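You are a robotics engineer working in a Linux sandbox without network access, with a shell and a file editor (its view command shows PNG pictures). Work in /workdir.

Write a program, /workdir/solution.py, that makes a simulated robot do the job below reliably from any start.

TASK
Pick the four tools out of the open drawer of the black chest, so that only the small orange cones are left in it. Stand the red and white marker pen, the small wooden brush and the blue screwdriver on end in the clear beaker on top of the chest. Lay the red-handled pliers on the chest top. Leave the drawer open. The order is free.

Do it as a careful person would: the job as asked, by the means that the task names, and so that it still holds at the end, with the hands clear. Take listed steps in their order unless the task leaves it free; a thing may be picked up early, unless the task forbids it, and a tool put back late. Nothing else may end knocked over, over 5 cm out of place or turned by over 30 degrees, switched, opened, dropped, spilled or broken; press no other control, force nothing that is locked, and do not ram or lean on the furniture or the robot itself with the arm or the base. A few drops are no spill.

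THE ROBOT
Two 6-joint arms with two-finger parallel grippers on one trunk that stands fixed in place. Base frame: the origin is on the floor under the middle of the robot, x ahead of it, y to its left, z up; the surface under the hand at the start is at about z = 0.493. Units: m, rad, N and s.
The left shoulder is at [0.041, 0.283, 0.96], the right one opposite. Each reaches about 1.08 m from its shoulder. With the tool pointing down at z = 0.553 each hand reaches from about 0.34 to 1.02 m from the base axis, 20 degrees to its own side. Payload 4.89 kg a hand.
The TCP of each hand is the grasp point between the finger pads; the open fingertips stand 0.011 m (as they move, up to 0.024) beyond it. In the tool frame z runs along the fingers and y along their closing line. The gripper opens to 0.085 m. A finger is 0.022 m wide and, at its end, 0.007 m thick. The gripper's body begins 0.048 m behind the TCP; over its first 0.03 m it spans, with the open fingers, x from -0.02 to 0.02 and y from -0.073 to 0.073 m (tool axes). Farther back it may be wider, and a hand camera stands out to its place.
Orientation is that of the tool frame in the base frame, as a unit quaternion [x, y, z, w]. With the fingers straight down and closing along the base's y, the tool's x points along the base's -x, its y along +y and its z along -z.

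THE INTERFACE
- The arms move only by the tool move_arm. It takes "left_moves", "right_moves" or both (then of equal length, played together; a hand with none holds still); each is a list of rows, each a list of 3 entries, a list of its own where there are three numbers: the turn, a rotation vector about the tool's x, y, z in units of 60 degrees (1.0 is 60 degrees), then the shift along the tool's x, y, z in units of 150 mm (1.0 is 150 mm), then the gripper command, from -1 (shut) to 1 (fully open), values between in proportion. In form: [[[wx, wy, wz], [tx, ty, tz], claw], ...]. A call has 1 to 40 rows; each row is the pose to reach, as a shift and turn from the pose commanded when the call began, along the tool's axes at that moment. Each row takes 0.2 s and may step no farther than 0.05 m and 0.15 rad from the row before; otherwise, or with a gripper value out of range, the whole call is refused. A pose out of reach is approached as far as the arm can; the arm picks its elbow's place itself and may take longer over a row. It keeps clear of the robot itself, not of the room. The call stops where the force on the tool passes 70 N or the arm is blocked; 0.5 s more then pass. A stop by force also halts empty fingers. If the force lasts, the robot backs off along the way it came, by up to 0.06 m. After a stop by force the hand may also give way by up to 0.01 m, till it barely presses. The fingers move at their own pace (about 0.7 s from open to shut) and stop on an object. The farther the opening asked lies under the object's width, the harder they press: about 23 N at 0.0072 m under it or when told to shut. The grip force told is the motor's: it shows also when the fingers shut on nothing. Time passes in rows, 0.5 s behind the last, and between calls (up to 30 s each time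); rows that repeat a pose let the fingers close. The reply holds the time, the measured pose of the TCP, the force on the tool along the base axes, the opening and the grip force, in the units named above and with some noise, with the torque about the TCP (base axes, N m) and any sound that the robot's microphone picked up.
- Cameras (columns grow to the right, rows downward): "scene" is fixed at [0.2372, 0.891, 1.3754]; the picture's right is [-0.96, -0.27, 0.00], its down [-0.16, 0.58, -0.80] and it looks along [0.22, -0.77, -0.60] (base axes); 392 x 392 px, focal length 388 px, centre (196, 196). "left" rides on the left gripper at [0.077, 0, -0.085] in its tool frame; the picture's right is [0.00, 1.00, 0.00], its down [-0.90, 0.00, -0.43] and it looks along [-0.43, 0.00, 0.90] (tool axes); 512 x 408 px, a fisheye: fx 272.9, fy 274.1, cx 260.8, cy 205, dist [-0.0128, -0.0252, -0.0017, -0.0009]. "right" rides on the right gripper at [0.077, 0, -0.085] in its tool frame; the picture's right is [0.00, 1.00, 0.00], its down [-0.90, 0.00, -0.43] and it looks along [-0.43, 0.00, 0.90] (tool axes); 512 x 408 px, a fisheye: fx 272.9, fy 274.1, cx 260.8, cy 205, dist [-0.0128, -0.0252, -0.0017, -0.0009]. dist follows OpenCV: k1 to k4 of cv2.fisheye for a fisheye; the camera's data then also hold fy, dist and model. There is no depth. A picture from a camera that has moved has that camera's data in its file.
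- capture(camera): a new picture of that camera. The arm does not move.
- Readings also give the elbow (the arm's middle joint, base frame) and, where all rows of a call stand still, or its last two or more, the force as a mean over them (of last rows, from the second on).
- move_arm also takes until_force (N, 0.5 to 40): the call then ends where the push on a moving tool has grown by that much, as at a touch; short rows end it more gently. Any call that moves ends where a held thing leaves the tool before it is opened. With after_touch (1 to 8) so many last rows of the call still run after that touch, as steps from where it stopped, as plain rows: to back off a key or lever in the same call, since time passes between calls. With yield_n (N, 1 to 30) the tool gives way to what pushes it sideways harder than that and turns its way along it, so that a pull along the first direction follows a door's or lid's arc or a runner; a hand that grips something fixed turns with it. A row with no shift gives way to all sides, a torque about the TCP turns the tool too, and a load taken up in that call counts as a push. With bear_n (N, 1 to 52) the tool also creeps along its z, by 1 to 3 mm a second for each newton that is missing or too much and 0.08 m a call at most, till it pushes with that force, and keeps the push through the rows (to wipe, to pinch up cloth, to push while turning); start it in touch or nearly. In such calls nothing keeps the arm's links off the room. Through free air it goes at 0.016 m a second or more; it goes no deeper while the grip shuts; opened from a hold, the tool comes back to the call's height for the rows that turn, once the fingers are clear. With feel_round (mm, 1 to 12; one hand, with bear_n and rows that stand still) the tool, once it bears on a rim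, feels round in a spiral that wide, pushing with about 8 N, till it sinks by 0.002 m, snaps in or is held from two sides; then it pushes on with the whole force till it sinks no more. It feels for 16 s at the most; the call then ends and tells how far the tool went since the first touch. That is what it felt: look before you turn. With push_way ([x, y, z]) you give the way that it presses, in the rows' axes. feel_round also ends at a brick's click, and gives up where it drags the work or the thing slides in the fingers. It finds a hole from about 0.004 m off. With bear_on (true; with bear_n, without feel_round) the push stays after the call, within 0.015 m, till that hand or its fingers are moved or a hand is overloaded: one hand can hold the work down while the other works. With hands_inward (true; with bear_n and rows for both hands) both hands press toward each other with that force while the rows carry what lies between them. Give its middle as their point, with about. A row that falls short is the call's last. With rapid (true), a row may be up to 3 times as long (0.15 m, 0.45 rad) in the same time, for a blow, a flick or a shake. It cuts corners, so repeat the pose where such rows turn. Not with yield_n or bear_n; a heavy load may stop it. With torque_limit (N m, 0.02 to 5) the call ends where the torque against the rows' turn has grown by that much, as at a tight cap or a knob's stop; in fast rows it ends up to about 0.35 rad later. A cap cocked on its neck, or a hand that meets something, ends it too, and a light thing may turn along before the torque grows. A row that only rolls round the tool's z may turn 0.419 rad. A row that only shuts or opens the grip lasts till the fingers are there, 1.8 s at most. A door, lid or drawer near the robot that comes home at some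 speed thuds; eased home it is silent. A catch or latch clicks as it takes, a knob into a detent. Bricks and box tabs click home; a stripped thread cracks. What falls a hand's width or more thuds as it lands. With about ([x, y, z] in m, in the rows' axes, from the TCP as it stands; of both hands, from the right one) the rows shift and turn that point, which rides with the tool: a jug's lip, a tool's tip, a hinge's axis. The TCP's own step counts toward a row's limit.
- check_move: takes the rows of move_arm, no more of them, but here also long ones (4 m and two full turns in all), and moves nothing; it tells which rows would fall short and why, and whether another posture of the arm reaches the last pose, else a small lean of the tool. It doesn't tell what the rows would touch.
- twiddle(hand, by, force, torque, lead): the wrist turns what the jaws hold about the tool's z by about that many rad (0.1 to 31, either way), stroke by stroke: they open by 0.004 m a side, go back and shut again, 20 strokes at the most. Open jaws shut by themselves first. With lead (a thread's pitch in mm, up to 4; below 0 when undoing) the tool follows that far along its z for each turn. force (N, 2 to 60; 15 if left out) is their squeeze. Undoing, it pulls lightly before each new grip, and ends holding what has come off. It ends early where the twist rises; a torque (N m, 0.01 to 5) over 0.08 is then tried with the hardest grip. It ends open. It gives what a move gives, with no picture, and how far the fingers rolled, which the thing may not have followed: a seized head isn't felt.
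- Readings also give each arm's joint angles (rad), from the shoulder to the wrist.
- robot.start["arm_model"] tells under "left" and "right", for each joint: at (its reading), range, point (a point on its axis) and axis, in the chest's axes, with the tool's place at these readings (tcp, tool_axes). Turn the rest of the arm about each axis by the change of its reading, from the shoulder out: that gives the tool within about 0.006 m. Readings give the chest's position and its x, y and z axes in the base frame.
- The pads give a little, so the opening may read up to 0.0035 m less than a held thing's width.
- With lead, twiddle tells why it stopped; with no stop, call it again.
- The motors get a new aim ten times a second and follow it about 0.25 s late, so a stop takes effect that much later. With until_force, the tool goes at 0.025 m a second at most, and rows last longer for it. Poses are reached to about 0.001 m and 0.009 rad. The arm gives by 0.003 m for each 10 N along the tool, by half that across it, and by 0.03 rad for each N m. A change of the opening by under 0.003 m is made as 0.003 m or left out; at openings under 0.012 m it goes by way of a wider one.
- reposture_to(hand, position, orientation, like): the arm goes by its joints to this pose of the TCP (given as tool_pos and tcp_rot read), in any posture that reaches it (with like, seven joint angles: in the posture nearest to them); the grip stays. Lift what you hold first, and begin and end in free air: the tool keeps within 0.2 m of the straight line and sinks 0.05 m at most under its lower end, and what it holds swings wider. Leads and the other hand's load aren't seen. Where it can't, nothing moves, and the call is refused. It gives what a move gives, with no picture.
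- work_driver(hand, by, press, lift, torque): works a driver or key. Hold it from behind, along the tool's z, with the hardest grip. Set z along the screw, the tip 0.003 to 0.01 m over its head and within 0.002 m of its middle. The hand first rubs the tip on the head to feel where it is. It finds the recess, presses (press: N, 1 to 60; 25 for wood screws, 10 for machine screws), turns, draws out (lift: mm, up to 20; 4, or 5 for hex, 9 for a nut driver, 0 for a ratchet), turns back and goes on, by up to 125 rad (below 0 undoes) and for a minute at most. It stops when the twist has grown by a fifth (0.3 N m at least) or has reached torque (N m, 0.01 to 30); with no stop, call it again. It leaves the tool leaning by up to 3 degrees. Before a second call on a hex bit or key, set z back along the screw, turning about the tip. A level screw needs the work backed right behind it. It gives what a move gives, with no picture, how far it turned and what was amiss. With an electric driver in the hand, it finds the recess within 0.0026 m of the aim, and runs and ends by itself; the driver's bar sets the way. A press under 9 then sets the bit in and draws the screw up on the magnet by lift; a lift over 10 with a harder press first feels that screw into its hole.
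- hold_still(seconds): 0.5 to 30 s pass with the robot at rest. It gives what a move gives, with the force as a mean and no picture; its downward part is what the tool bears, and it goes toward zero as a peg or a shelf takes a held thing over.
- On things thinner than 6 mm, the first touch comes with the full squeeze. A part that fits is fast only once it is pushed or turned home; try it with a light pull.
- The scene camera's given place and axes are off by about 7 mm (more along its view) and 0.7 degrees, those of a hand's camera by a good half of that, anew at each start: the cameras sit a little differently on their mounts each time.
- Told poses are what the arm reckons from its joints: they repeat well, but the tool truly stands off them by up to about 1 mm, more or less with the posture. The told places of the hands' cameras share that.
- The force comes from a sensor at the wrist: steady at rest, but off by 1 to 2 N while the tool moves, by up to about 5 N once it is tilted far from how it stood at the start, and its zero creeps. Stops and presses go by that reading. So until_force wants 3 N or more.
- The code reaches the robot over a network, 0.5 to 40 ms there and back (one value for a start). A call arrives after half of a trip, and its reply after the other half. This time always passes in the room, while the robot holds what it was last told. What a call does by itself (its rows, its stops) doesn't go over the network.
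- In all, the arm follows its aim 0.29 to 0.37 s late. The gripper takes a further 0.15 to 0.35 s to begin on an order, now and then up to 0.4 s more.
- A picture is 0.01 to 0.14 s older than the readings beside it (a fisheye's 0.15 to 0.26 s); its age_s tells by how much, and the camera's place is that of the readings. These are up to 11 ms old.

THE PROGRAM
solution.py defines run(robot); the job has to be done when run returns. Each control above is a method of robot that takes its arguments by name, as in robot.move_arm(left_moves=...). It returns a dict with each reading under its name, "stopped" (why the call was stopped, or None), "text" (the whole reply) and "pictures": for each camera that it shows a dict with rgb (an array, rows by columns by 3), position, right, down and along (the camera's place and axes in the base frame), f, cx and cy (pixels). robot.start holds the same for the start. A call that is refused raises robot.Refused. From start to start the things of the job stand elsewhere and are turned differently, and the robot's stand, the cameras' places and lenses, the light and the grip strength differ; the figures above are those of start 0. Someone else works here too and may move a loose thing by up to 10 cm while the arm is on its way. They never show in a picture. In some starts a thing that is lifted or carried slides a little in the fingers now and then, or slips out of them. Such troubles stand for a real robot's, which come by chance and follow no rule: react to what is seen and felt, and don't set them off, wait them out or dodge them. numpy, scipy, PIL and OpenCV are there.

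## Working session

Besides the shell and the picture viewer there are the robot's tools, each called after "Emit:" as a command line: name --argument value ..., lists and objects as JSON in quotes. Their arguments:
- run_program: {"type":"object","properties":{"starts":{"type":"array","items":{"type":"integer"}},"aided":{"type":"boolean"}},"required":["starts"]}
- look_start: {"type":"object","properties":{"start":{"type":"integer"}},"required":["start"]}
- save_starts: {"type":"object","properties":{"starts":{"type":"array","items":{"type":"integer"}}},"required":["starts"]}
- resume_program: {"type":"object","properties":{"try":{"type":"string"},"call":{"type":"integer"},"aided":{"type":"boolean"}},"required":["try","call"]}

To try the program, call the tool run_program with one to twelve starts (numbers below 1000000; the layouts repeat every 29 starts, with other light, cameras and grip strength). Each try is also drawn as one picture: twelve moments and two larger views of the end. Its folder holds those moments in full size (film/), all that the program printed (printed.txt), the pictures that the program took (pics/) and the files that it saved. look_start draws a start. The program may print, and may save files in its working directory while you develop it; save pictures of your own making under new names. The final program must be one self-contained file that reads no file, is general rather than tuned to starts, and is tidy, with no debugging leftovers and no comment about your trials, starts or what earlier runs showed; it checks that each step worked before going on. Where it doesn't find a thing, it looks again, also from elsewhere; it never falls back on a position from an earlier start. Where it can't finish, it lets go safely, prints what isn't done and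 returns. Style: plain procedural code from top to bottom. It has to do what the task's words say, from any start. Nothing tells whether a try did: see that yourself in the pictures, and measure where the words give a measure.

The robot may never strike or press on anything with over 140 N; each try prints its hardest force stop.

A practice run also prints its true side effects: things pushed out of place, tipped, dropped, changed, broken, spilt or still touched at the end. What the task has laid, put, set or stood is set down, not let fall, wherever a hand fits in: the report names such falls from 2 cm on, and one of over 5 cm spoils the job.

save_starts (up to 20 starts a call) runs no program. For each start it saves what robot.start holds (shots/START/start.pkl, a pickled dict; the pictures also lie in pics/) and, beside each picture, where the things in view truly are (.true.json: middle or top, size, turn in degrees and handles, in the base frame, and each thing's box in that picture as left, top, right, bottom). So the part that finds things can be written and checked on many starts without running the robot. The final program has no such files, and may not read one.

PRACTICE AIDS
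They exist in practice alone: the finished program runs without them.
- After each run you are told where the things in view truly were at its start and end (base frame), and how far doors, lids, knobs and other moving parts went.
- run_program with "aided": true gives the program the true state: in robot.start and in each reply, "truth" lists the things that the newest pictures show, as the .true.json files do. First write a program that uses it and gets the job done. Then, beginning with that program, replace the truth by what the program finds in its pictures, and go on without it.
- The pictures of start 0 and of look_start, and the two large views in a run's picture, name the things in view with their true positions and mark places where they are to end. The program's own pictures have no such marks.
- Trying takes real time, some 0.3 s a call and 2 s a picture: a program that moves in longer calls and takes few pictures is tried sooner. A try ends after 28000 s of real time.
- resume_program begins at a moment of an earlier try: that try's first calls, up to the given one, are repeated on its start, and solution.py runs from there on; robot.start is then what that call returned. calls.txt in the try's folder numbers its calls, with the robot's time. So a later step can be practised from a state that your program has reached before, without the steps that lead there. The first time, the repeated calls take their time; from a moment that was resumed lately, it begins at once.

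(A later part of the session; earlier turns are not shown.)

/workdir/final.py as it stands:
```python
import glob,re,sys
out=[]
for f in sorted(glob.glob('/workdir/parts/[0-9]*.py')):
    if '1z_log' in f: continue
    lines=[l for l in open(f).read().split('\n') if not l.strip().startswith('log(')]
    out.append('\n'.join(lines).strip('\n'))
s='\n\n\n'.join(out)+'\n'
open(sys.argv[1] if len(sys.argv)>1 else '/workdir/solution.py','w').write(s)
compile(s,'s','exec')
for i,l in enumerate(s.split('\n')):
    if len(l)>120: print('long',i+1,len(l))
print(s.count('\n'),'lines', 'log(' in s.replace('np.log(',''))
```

```bash
cd /workdir && python3 final.py && sed -n 1,480p solution.py
```

```text
1630 lines True
"""Clear four tools out of an open drawer: three stand in a beaker, the pliers lie on the chest top.

The program finds the chest, calibrates the hand cameras on the cones, and then works on one tool at a
time: look, plan against a model of the hand and the furniture, act, and check by grip and by sight.
"""
import functools
import itertools
from types import SimpleNamespace as Record

import cv2
import numpy as np
from scipy import fft
from scipy.ndimage import map_coordinates
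from scipy.optimize import least_squares, minimize
from scipy.spatial.transform import Rotation

UP = np.array([0.0, 0.0, 1.0])
HANDS = ("right", "left")
CELL = 0.001
GLARE = 0.004  # by so much the white drawer looks wider than it is from high above

# The furniture, in m. Its frame has the origin under the middle of the chest top and x into the chest.
FLOOR, TOP = 0.493, 0.820
WALL_TOP, PANEL_TOP, OPENING_TOP = 0.602, 0.634, 0.638
CHEST_FRONT, DRAWER_DEPTH, DRAWER_WALL = -0.215, 0.352, 0.016
DRAWER_SIDE, PANEL_SIDE, TOP_SIDE = 0.593, 0.632, 0.648
ROOM_BOXES = [
    ((-0.217, -0.650, 0.636), (0.220, 0.650, 0.800)),    # upper drawer
    ((-0.228, -0.650, 0.795), (0.220, 0.650, 0.805)),    # edge of the chest top
    ((-0.259, -0.095, 0.700), (-0.210, 0.095, 0.735)),   # upper drawer's handle
    ((-0.245, -1.200, 0.000), (0.260, -0.662, 1.115)),   # cabinet
    ((0.030, -0.268, 0.940), (0.130, 0.720, 1.560)),     # monitor
    ((-0.035, -0.025, 0.800), (0.200, 0.460, 0.832)),    # monitor's foot
    ((0.230, -2.000, 0.000), (0.400, 2.000, 2.500)),     # wall behind
    ((-2.000, 0.700, 0.000), (0.400, 0.900, 2.500)),     # wall to the left
]
BEAKER_RADIUS, BEAKER_BORE, BEAKER_RIM, BEAKER_BOTTOM, STOOD_TOP = 0.0345, 0.032, 0.914, 0.824, 0.963

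# The things seen from above, as strips (u0, v0, width0, u1, v1, width1, colour), in mm, with u along the
# thing. Colours are relative to the white drawer floor.
RED, STEEL, WHITE = (0.88, 0.34, 0.34), (0.75, 0.88, 0.98), (1.22, 1.18, 1.10)
BLUE, WOOD, BLACK, ORANGE = (0.22, 0.52, 0.92), (0.68, 0.54, 0.44), (0.28, 0.25, 0.23), (1.05, 0.42, 0.28)
PLIERS_HALF = [(-85, 20.5, 12, -45, 20, 13, RED), (-45, 20, 13, -10, 17.5, 13, RED),
               (-10, 17.5, 13, 17, 14, 14, RED), (17, 13, 9, 33, 7, 9, STEEL)]
SHAPES = {
    "cone": [(-14, 0, 28, 14, 0, 28, ORANGE), (-6, 0, 12, 6, 0, 12, (1.0, 0.58, 0.46))],
    "pliers": PLIERS_HALF + [(a, -b, c, d, -e, f, g) for a, b, c, d, e, f, g in PLIERS_HALF]
    + [(33, 0, 24, 66, 0, 24, STEEL), (66, 0, 24, 86, 0, 9, STEEL)],
    "marker": [(-69, 0, 16, -61, 0, 16, RED), (-61, 0, 16, 17, 0, 16, WHITE), (17, 0, 18.5, 68, 0, 18.5, RED)],
    "screwdriver": [(-69, 0, 12, -45, 0, 12.5, BLUE), (-45, 0, 12.5, -4, 0, 8.5, BLUE), (-4, 0, 8.5, 18, 0, 12, BLUE),
                    (18, 0, 12, 32, 0, 12, (0.25, 0.42, 0.68)), (32, 0, 12, 53, 0, 11, (0.38, 0.58, 0.92)),
                    (53, 0, 7, 60, 0, 5, (1.2, 1.1, 1.0)), (60, 0, 2, 69, 0, 2, (0.8, 0.75, 0.7))],
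    "brush": [(-65, 0, 3.5, -20, 0, 8, WOOD), (-20, 0, 8, 24, 0, 7, WOOD), (24, 0, 10, 44, 0, 12, (0.65, 0.8, 0.9)),
              (44, 0, 12, 65, 0, 14, BLACK)],
}
COLOURED_MIDDLE = {"pliers": -34, "marker": 42, "screwdriver": -8}
TOP_LEVEL, WHITE_LEVEL = -0.3, 150  # what the bare top counts as, and the pixel value of white in pictures of it
# The stretch of each rod (u in mm) that shows through the beaker's wall, and its tint: log(R / G), log(G / B).
TINTS = {"marker": (20, 66, (0.95, 0.05)), "screwdriver": (-66, 20, (-0.7, -0.7)), "brush": (-45, 22, (0.38, 0.45))}
COLOUR_EDGES = {"marker": (-69, -61, 17, 68), "screwdriver": (-69, 53), "brush": (-65, 24, 44, 65)}
COLOUR_AXES = np.float32([[0.33, 1.4, 0.0], [0.33, -1.4, 1.2], [0.33, 0.0, -1.2]])
THICKNESS = {"cone": 0.005, "pliers": 0.017, "marker": 0.018, "screwdriver": 0.012, "brush": 0.008}
CONE_HEIGHT, PLIERS_PIVOT, PLIERS_SPREAD = 0.039, 0.049, 0.24
LEAST_SCORE = {FLOOR: {"cone": 0.8, "pliers": 0.7, "marker": 0.72, "screwdriver": 0.75, "brush": 0.76},
               TOP: {"cone": 0.9, "pliers": 0.72, "marker": 0.77, "screwdriver": 0.72, "brush": 0.75}}
# Where to take each tool (u in m): anywhere that carries it, and near the end that stays up in the beaker.
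CARRY_SPOTS = {"pliers": (0.005, -0.015), "marker": (0.0, -0.025, -0.05, 0.04, 0.055),
               "screwdriver": (0.02, -0.03, 0.04, -0.048), "brush": (0.005, -0.018, 0.034, -0.04)}
STAND_SPOTS = {"marker": (-0.054,), "screwdriver": (-0.050,), "brush": (0.054,)}
DRAW_SPOTS = {"marker": (0.0, -0.03), "screwdriver": (0.02, -0.045), "brush": (0.034, -0.015)}
# How far from the beaker's middle a rod's foot goes, as the first, second or third rod. Round rods roll along
# the rim unless their foot is near the middle.
FOOT_OFFSETS = {"marker": (0.003, 0.010, 0.015), "brush": (0.008, 0.011, 0.016), "screwdriver": (0.003, 0.007, 0.007)}
TOOLS = ("pliers", "marker", "brush", "screwdriver")

# The arms and hands.
UPPER_ARM, FOREARM, WRIST_OFFSET, WRIST_LINK, HAND_LENGTH = 0.425, 0.392, 0.134, 0.100, 0.242
FULL_OPENING, FINGER_HALF_WIDTH = 0.085, 0.011
FINGER_GAP = 0.0006
CAMERA_PLACE = np.array([0.077, 0.0, -0.085])
CAMERA_AXES = np.array([[0.0, -0.903, -0.430], [1.0, 0.0, 0.0], [0.0, -0.430, 0.903]])

world = Record()


class Trouble(Exception):
    """A step did not work out; the caller looks again and tries anew."""


# ---------------------------------------------------------------- geometry

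def unit(v):
    return v / np.maximum(np.linalg.norm(v, axis=-1, keepdims=True), 1e-12)


def heading(yaw):
    return np.stack([np.cos(yaw), np.sin(yaw), np.zeros_like(yaw)], -1)


def angle_between(one, other):
    return np.abs((one - other + np.pi) % (2 * np.pi) - np.pi)


def turn(axis, angle):
    return Rotation.from_rotvec(np.asarray(axis, float) * angle).as_matrix()


def orient(yaw, pitch=0.0):
    """Hand with its camera side toward yaw, the fingers swung from straight down toward that side by pitch."""
    side = heading(np.asarray(yaw, float))
    x, z = side * np.cos(pitch) + UP * np.sin(pitch), side * np.sin(pitch) - UP * np.cos(pitch)
    return np.stack([x, np.cross(z, x), z], -1)


def from_chest(points, chest=None):
    x, y, yaw, _ = world.chest if chest is None else chest
    return np.asarray(points, float) @ turn(UP, yaw).T + [x, y, 0.0]


def to_chest(points):
    x, y, yaw, _ = world.chest
    return (np.asarray(points, float) - [x, y, 0.0]) @ turn(UP, yaw)


def drawer_span():
    """The inner faces of the drawer's front and back wall, along the chest's x."""
    front = world.chest[3] + DRAWER_WALL
    return front, front + DRAWER_DEPTH


def extent(surface):
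    """The low and high corner of the drawer's floor or of the chest top, in the chest's frame."""
    front, back = drawer_span()
    return np.array([(front, -DRAWER_SIDE), (back, DRAWER_SIDE)] if surface == FLOOR else [(-0.22, -0.64), (0.2, 0.64)])


def project(picture, points):
    """Pixels of base-frame points; those outside the lens's field land far off the picture."""
    local = (np.asarray(points, float) - picture.position) @ picture.axes
    radius = np.maximum(np.hypot(local[..., 0], local[..., 1]), 1e-9)
    angle = np.arctan2(radius, local[..., 2])
    k1, k2, k3, k4 = picture.dist
    square = angle * angle
    bent = angle * (1 + square * (k1 + square * (k2 + square * (k3 + square * k4))))
    scale = np.where(angle < 1.02, bent, 100.0) / radius
    return local[..., :2] * scale[..., None] * picture.focal + picture.centre


# ---------------------------------------------------------------- the arm's shape and its clearance

def finger_reach(opening):
    """How far the fingertips stand beyond the TCP; they swing on links."""
    return np.sqrt(0.0575 ** 2 - (opening / 2 - 0.0057) ** 2) - 0.033


@functools.lru_cache(maxsize=256)
def hand_spheres(opening):
    """The hand as spheres (x, y, z, radius) in the tool frame, and how many of the first are finger pads."""
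    half, tip = opening / 2, finger_reach(opening)
    pads, rest = [], []
    for side in (-1, 1):
        pads += [(x, side * (half + 0.0035), tip - 0.0035, 0.0036) for x in (-0.008, -0.003, 0.003, 0.008)]
        pads += [(x, side * (half + 0.006), tip - back, 0.0064)
                 for x in (-0.005, 0.005) for back in (0.010, 0.020, 0.031)]
        joint = np.array([half + 0.022, tip - 0.046])
        crank = np.array([0.059, -0.062 - 0.27 * opening])
        for y, z in np.linspace(joint, crank, 5):
            rest += [(x, side * y, z, 0.009) for x in (-0.006, 0.006)]
        for y, z in np.linspace([half + 0.008, tip - 0.044], [0.013, -0.070], 3):
            rest += [(x, side * y, z, 0.008) for x in (-0.012, 0.012)]
    rest += [(0.0, y, -0.068, 0.021) for y in (-0.02, 0.0, 0.02)]
    rest += [(0.027 * np.cos(a), 0.027 * np.sin(a), -0.100, 0.012) for a in np.arange(8) * np.pi / 4]
    rest += [(0.0, 0.0, -back, 0.040) for back in np.arange(0.125, 0.20, 0.018)]
    rest += [(0.0, 0.0, -back, 0.044) for back in (0.215, 0.24, 0.262)]
    rest += [(-0.044, y, -back, 0.014) for y in (-0.008, 0.008) for back in (0.086, 0.110)]
    rest += [(0.050, 0.0, -0.110, 0.013), (0.080, 0.0, -0.095, 0.024)]
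    return np.array(pads + rest), len(pads)


def wrist_frame(hand, places, pointing):
    """For TCP places and finger directions: the wrist's middle, the arm plane's normal, the wrist link's way."""
    wrist = places - HAND_LENGTH * pointing
    out = wrist - world.base[hand]
    offset = WRIST_OFFSET if hand == "right" else -WRIST_OFFSET
    swing = np.arctan2(out[:, 1], out[:, 0]) - np.arcsin(offset / np.maximum(np.hypot(out[:, 0], out[:, 1]), 0.14))
    normal = np.stack([-np.sin(swing), np.cos(swing), 0 * swing], 1)
    return wrist, normal, unit(np.cross(pointing, normal)), offset


def twist_of(hand, places, frames):
    """The angle of the last joint."""
    _, _, link, _ = wrist_frame(hand, places, frames[:, :, 2])
    return np.arctan2((link * frames[:, :, 1]).sum(1), -(link * frames[:, :, 0]).sum(1))


def frames_of(hand, places, pointing, twist):
    _, _, link, _ = wrist_frame(hand, places, pointing)
    x = -link * np.cos(twist)[:, None] - np.cross(pointing, link) * np.sin(twist)[:, None]
    return np.stack([x, np.cross(pointing, x), pointing], 2)


def posture(hand, places, frames):
    """Whether the arm reaches each pose with its elbow up, and its links as sphere middles and radii."""
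    pointing, base = frames[:, :, 2], world.base[hand]
    wrist, normal, link, offset = wrist_frame(hand, places, pointing)
    ahead = np.cross(normal, UP)
    knee = wrist - WRIST_LINK * link
    forearm_end = knee - offset * normal
    out, rise = ((forearm_end - base) * ahead).sum(1), forearm_end[:, 2] - base[2]
    cosine = (out ** 2 + rise ** 2 - UPPER_ARM ** 2 - FOREARM ** 2) / (2 * UPPER_ARM * FOREARM)
    bend = np.arccos(np.clip(cosine, -1, 1))
    lift = np.arctan2(out, rise) - np.arctan2(FOREARM * np.sin(bend), UPPER_ARM + FOREARM * np.cos(bend))
    nod = lift + bend + np.arctan2(link[:, 2], (link * ahead).sum(1))
    elbow = base + UPPER_ARM * (np.sin(lift)[:, None] * ahead + np.cos(lift)[:, None] * UP)
    reached = ((bend > 0.25) & (bend < 2.7) & (lift < 1.85) & (nod > -1.0) & (nod < 4.2) & (out > 0.15)
               & (np.abs((normal * pointing).sum(1)) < 0.92) & (np.abs(twist_of(hand, places, frames)) < 2.95))
    links = [(wrist, knee, 3, 0.050), (knee, forearm_end, 4, 0.068), (forearm_end, elbow, 9, 0.056),
             (elbow, elbow + offset * normal, 3, 0.065)]
    middles = np.concatenate([np.linspace(a, b, n, axis=1) for a, b, n, _ in links], 1)
    return reached, middles, np.concatenate([np.full(n, r) for _, _, n, r in links])


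@functools.lru_cache(maxsize=None)
def outline(name):
    """A thing as a chain of discs (u, v, radius) in m."""
    discs = []
    for u0, v0, w0, u1, v1, w1, _ in SHAPES[name]:
        inset = min((w0 + w1) / 8, (u1 - u0) / 2)
        discs += list(np.linspace((u0 + inset, v0, w0 / 2), (u1 - inset, v1, w1 / 2), 2 + int((u1 - u0) / 12)))
    return np.array(discs) / 1000


def splay(u, v, spread):
    """How far a point of the pliers' handles moves outward when they stand open by this slope."""
    return np.sign(v) * spread * np.maximum(PLIERS_PIVOT - u, 0)


def lay_out(thing, points):
    """Base-frame places of points (u, v) of a lying thing, at its middle height."""
    u, v = np.asarray(points, float)[..., :1], np.asarray(points, float)[..., 1:2]
    return thing.place + u * heading(thing.yaw) + (v + splay(u, v, thing.spread)) * heading(thing.yaw + np.pi / 2)


def posts(without=()):
    """The loose things as upright cylinders (x, y, radius, top)."""
    rows = [(9.0, 9.0, 0.0, 0.0)]
    for cone in world.cones:
        rows += [(*cone.place[:2], 0.021, FLOOR + 0.005), (*cone.place[:2], 0.012, FLOOR + CONE_HEIGHT)]
    for name, thing in world.lying.items():
        if name not in without:
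            discs = outline(name)
            top = thing.place[2] + THICKNESS[name] / 2
            rows += [(x, y, r, top) for (x, y, _), r in zip(lay_out(thing, discs), discs[:, 2])]
    if world.beaker is not None and "beaker" not in without:
        rows.append((*world.beaker[:2], 0.048, STOOD_TOP))
    return np.array(rows)


def furniture():
    """Boxes (low corner, high corner) in the chest's frame. The first two are the surfaces that things lie on."""
    front, back = drawer_span()
    side, wall = DRAWER_SIDE, DRAWER_WALL
    return np.array([
        ((front, -side, 0.0), (back, side, FLOOR)),
        ((-0.226, -0.65, 0.80), (0.22, 0.65, TOP)),
        ((front - wall - 0.019, -0.65, 0.0), (front - wall, 0.65, PANEL_TOP)),
        ((front - wall, -side, 0.0), (front, side, WALL_TOP)),
        ((back, -side, 0.0), (0.22, side, OPENING_TOP)),
        ((front - wall, -side - wall, 0.0), (back, -side, WALL_TOP)),
        ((front - wall, side, 0.0), (back, side + wall, WALL_TOP)),
    ] + ROOM_BOXES)


def box_gaps(points, boxes):
    beyond = np.maximum(boxes[:, 0] - points[..., None, :], points[..., None, :] - boxes[:, 1])
    return np.linalg.norm(np.maximum(beyond, 0), axis=-1) + np.minimum(beyond.max(-1), 0)


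def post_gaps(points, columns):
    aside = np.hypot(points[..., 0, None] - columns[:, 0], points[..., 1, None] - columns[:, 1]) - columns[:, 2]
    above = points[..., 2, None] - columns[:, 3]
    return np.hypot(np.maximum(aside, 0), np.maximum(above, 0)) + np.minimum(np.maximum(aside, above), 0)


def parking(hand):
    """The pose, high up and aside, in which a hand waits while the other works."""
    base = world.base[hand]
    return np.array([base[0] + 0.40, base[1] * 1.15, base[2] + 0.2]), orient(np.pi)


def clearance(hand, places, frames, opening, without=(), load=None, touching=False):
    """The least gap between the arm (with its load's spheres) and all else, for each pose; -1 if out of reach.

    With touching, the finger pads and the load may meet the surface under them."""
    places, frames = np.reshape(places, (-1, 3)), np.reshape(frames, (-1, 3, 3))
    spheres, low = hand_spheres(opening)
    if load is not None:
        spheres, low = np.vstack([load, spheres]), low + len(load)
    boxes, columns = furniture().astype(np.float32), posts(without).astype(np.float32)
    other = HANDS[hand == "right"]
    other_place, other_frame = parking(other)
    _, other_links, _ = posture(other, other_place[None], other_frame[None])
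    other_arm = np.vstack([other_links[0], other_place - np.outer([0.0, 0.08, 0.16], other_frame[:, 2])])
    reached, links, link_radii = posture(hand, places, frames)
    result = np.full(len(places), -1.0)
    radii = np.concatenate([spheres[:, 3], link_radii])
    for chunk in np.array_split(np.flatnonzero(reached), 1 + reached.sum() // 200):
        parts = places[chunk, None] + spheres[:, :3] @ frames[chunk].transpose(0, 2, 1)
        points = np.concatenate([parts, links[chunk]], 1)
        gaps = box_gaps(to_chest(points).astype(np.float32), boxes)
        if touching:
            gaps[:, :low, :2] = 1.0
        gaps = np.minimum(gaps.min(2), post_gaps(points.astype(np.float32), columns).min(2))
        outer = np.concatenate([parts[:, -1:], places[chunk, None], links[chunk]], 1)
        to_other = np.linalg.norm(outer[:, :, None] - other_arm, axis=-1).min((1, 2)) - 0.16
        to_self = np.linalg.norm(outer[:, :2, None] - links[chunk, None, 6:16], axis=-1).min((1, 2)) - 0.09
        result[chunk] = np.minimum((gaps - radii).min(1), np.minimum(to_other, to_self))
    return result


# ---------------------------------------------------------------- moving

def pose_of(hand):
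    return np.array(world.reading[hand + "_tool_pos"]), Rotation.from_quat(world.reading[hand + "_tcp_rot"]).as_matrix()


def opening_of(hand):
    return world.reading[hand + "_gripper_width"]


def bulk_of(hand):
    """The hand's present opening, and the spheres of what it holds or None."""
    held = world.held.get(hand)
    return round(max(opening_of(hand), world.asked[hand]), 3), held.spheres if held else None


def follow(hand, places, frames, **options):
    """Send the poses as rows. Returns why the robot stopped early, or None."""
    claw = float(np.clip(2 * world.asked[hand] / FULL_OPENING - 1, -1, 1))
    first = 0
    while first < len(places):
        here, frame = pose_of(hand)
        rows = []
        for place, goal in zip(places[first:first + 40], frames[first:first + 40]):
            swing = Rotation.from_matrix(frame.T @ goal).as_rotvec()
            if rows and np.linalg.norm(swing) > 2.8:
                break
            rows.append([(swing / (np.pi / 3)).tolist(), ((place - here) @ frame / 0.15).tolist(), claw])
        first += len(rows)
        world.reading = world.robot.move_arm(**{hand + "_moves": rows}, **options)
        if world.reading["stopped"]:
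            if hand in world.held and "left the tool" in world.reading["stopped"]:
                world.held[hand].slipped = True
            return world.reading["stopped"]
        if np.linalg.norm(pose_of(hand)[0] - places[first - 1]) > 0.008:
            return "fell short"
    return None


def stretch(hand, start, end, step, turn_step):
    """Poses along a straight line, with the last joint turning evenly; start and end are (place, pointing, twist)."""
    angle = np.arccos(np.clip(start[1] @ end[1], -1, 1)) + abs(end[2] - start[2])
    count = int(np.ceil(max(np.linalg.norm(end[0] - start[0]) / step, angle / turn_step, 1e-6)))
    share = np.arange(1, count + 1) / count
    places = start[0] + np.outer(share, end[0] - start[0])
    pointing = unit(start[1] + np.outer(share, end[1] - start[1]))
    return places, frames_of(hand, places, pointing, start[2] + share * (end[2] - start[2]))


def route(hand, stations, step, turn_step):
    legs = [stretch(hand, a, b, step, turn_step) for a, b in zip(stations, stations[1:])]
    return np.vstack([leg[0] for leg in legs]), np.vstack([leg[1] for leg in legs])


def station(hand, place, frame):
    return np.asarray(place, float), frame[:, 2], twist_of(hand, np.reshape(place, (1, 3)), frame[None])[0]


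def slide(hand, place, frame=None, step=0.01, **options):
    """A short straight move in rows of the given length."""
    here, own = pose_of(hand)
    swing = Rotation.from_matrix(own.T @ (own if frame is None else frame)).as_rotvec()
    count = int(np.ceil(max(np.linalg.norm(place - here) / step, np.linalg.norm(swing) / min(8 * step, 0.1), 1e-6)))
    share = np.arange(1, count + 1) / count
    frames = own @ Rotation.from_rotvec(np.outer(share, swing)).as_matrix()
    return follow(hand, here + np.outer(share, place - here), frames, **options)


def set_opening(hand, opening):
    world.asked[hand] = opening
    place, frame = pose_of(hand)
    return follow(hand, [place] * 4, [frame] * 4)


def ways_between(start, end):
    """Lists of stations from start to end: straight, or by way of higher places and the lane over the drawer."""
    def raised(stop, height, in_lane, upright):
        local = to_chest(stop[0])
        place = from_chest([drawer_span()[0] + 0.14 if in_lane else local[0], local[1], max(height, local[2])])
        return place, -UP if upright else stop[1], stop[2]

    yield [start, end]
    for height in (0.56, 0.60, 0.68, 0.76, 0.88, 1.0, 1.08, 1.2):
        for lanes in itertools.product((False, True), repeat=2):
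            for upright in (False, True):
                yield [start, raised(start, height, lanes[0], upright), raised(end, height, lanes[1], upright), end]
            leave, arrive = raised(start, height, lanes[0], False), raised(end, height, lanes[1], False)
            yield [start, leave, (leave[0], end[1], end[2]), arrive, end]
            yield [start, leave, (arrive[0], start[1], start[2]), arrive, end]
            corner = from_chest([to_chest(arrive[0])[0], to_chest(leave[0])[1], arrive[0][2]])
            yield [start, leave, (corner, end[1], end[2]), arrive, end]


def carrying_risk(points):
    """A cost for a load's way over the cones, beside the furniture, or low near the beaker."""
    local = to_chest(points)
    risky = (local[:, 0] < drawer_span()[0] + 0.03) | (np.abs(local[:, 1]) > DRAWER_SIDE)
    for cone in world.cones:
        risky |= np.linalg.norm(points[:, :2] - cone.place[:2], axis=1) < 0.06 + 0.15 * (points[:, 2] - FLOOR)
    risky |= (np.linalg.norm(points[:, :2] - world.beaker[:2], axis=1) < 0.15) & (points[:, 2] < STOOD_TOP)
    return 0.1 * risky.sum()


def plan_travel(hand, place, frame):
    """The shortest way that keeps well clear, or None. Near its ends it may be as tight as they are."""
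    opening, load = bulk_of(hand)
    here, own = pose_of(hand)
    start, end = station(hand, here, own), station(hand, place, frame)
    ends = clearance(hand, [here, place], [own, frame], opening, load=load)
    if ends[1] < 0:
        return None
    ways = []
    for stations in ways_between(start, end):
        places, frames = route(hand, stations, 0.025, 0.15)
        cost = 0.025 * len(places)
        if load is not None:
            cost += np.mean([carrying_risk(places + frames @ point) for point in load[[0, -1], :3]])
        ways.append((cost, stations, places, frames))
    ways.sort(key=lambda way: way[0])
    for margin in (0.025, 0.010):
        for _, stations, places, frames in ways:
            needed = np.minimum.reduce([np.full(len(places), margin),
                                        max(ends[0], 0) - 0.002 + 0.1 * np.linalg.norm(places - here, axis=1),
                                        ends[1] - 0.002 + 0.1 * np.linalg.norm(places - place, axis=1)])
            needed[:3] = np.minimum(needed[:3], ends[0] - 0.002)
            if (clearance(hand, places[::4], frames[::4], opening, load=load) >= needed[::4]).all() \
                    and (clearance(hand, places, frames, opening, load=load) >= needed).all():
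                return stations
    return None


def hover(places, frames):
    return places + 0.03 * UP - 0.06 * frames[..., 2]


def back_off(hand):
    place, frame = pose_of(hand)
    if slide(hand, hover(place, frame), step=0.005, until_force=8):
        slide(hand, pose_of(hand)[0] - 0.06 * frame[:, 2], step=0.005, until_force=8)


def travel(hand, place, frame, opening=None):
    """Go to a pose through free air; the fingers narrow before the way or widen after it."""
    if opening is not None and opening < world.asked[hand] - 0.002:
        set_opening(hand, opening)
    stations = plan_travel(hand, place, frame)
    if stations is None and -0.5 < clearance(hand, *pose_of(hand), bulk_of(hand)[0], load=bulk_of(hand)[1])[0] < 0.005:
        back_off(hand)
        stations = plan_travel(hand, place, frame)
    if stations is None:
        raise Trouble(f"no free way for the {hand} hand")
    steps = np.array((0.02, 0.07) if hand in world.held else (0.03, 0.09))
    _, frames = route(hand, stations, *steps)
    fastest_turn = np.linalg.norm(np.diff(frames, axis=0), axis=(1, 2)).max(initial=0.01) / np.sqrt(2)
    stopped = follow(hand, *route(hand, stations, *steps * min(0.13 / fastest_turn, 1)))
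    if stopped:
        raise Trouble(f"the {hand} hand stopped on its way: {stopped}")
    if opening is not None and opening > world.asked[hand] + 0.002:
        set_opening(hand, opening)
```

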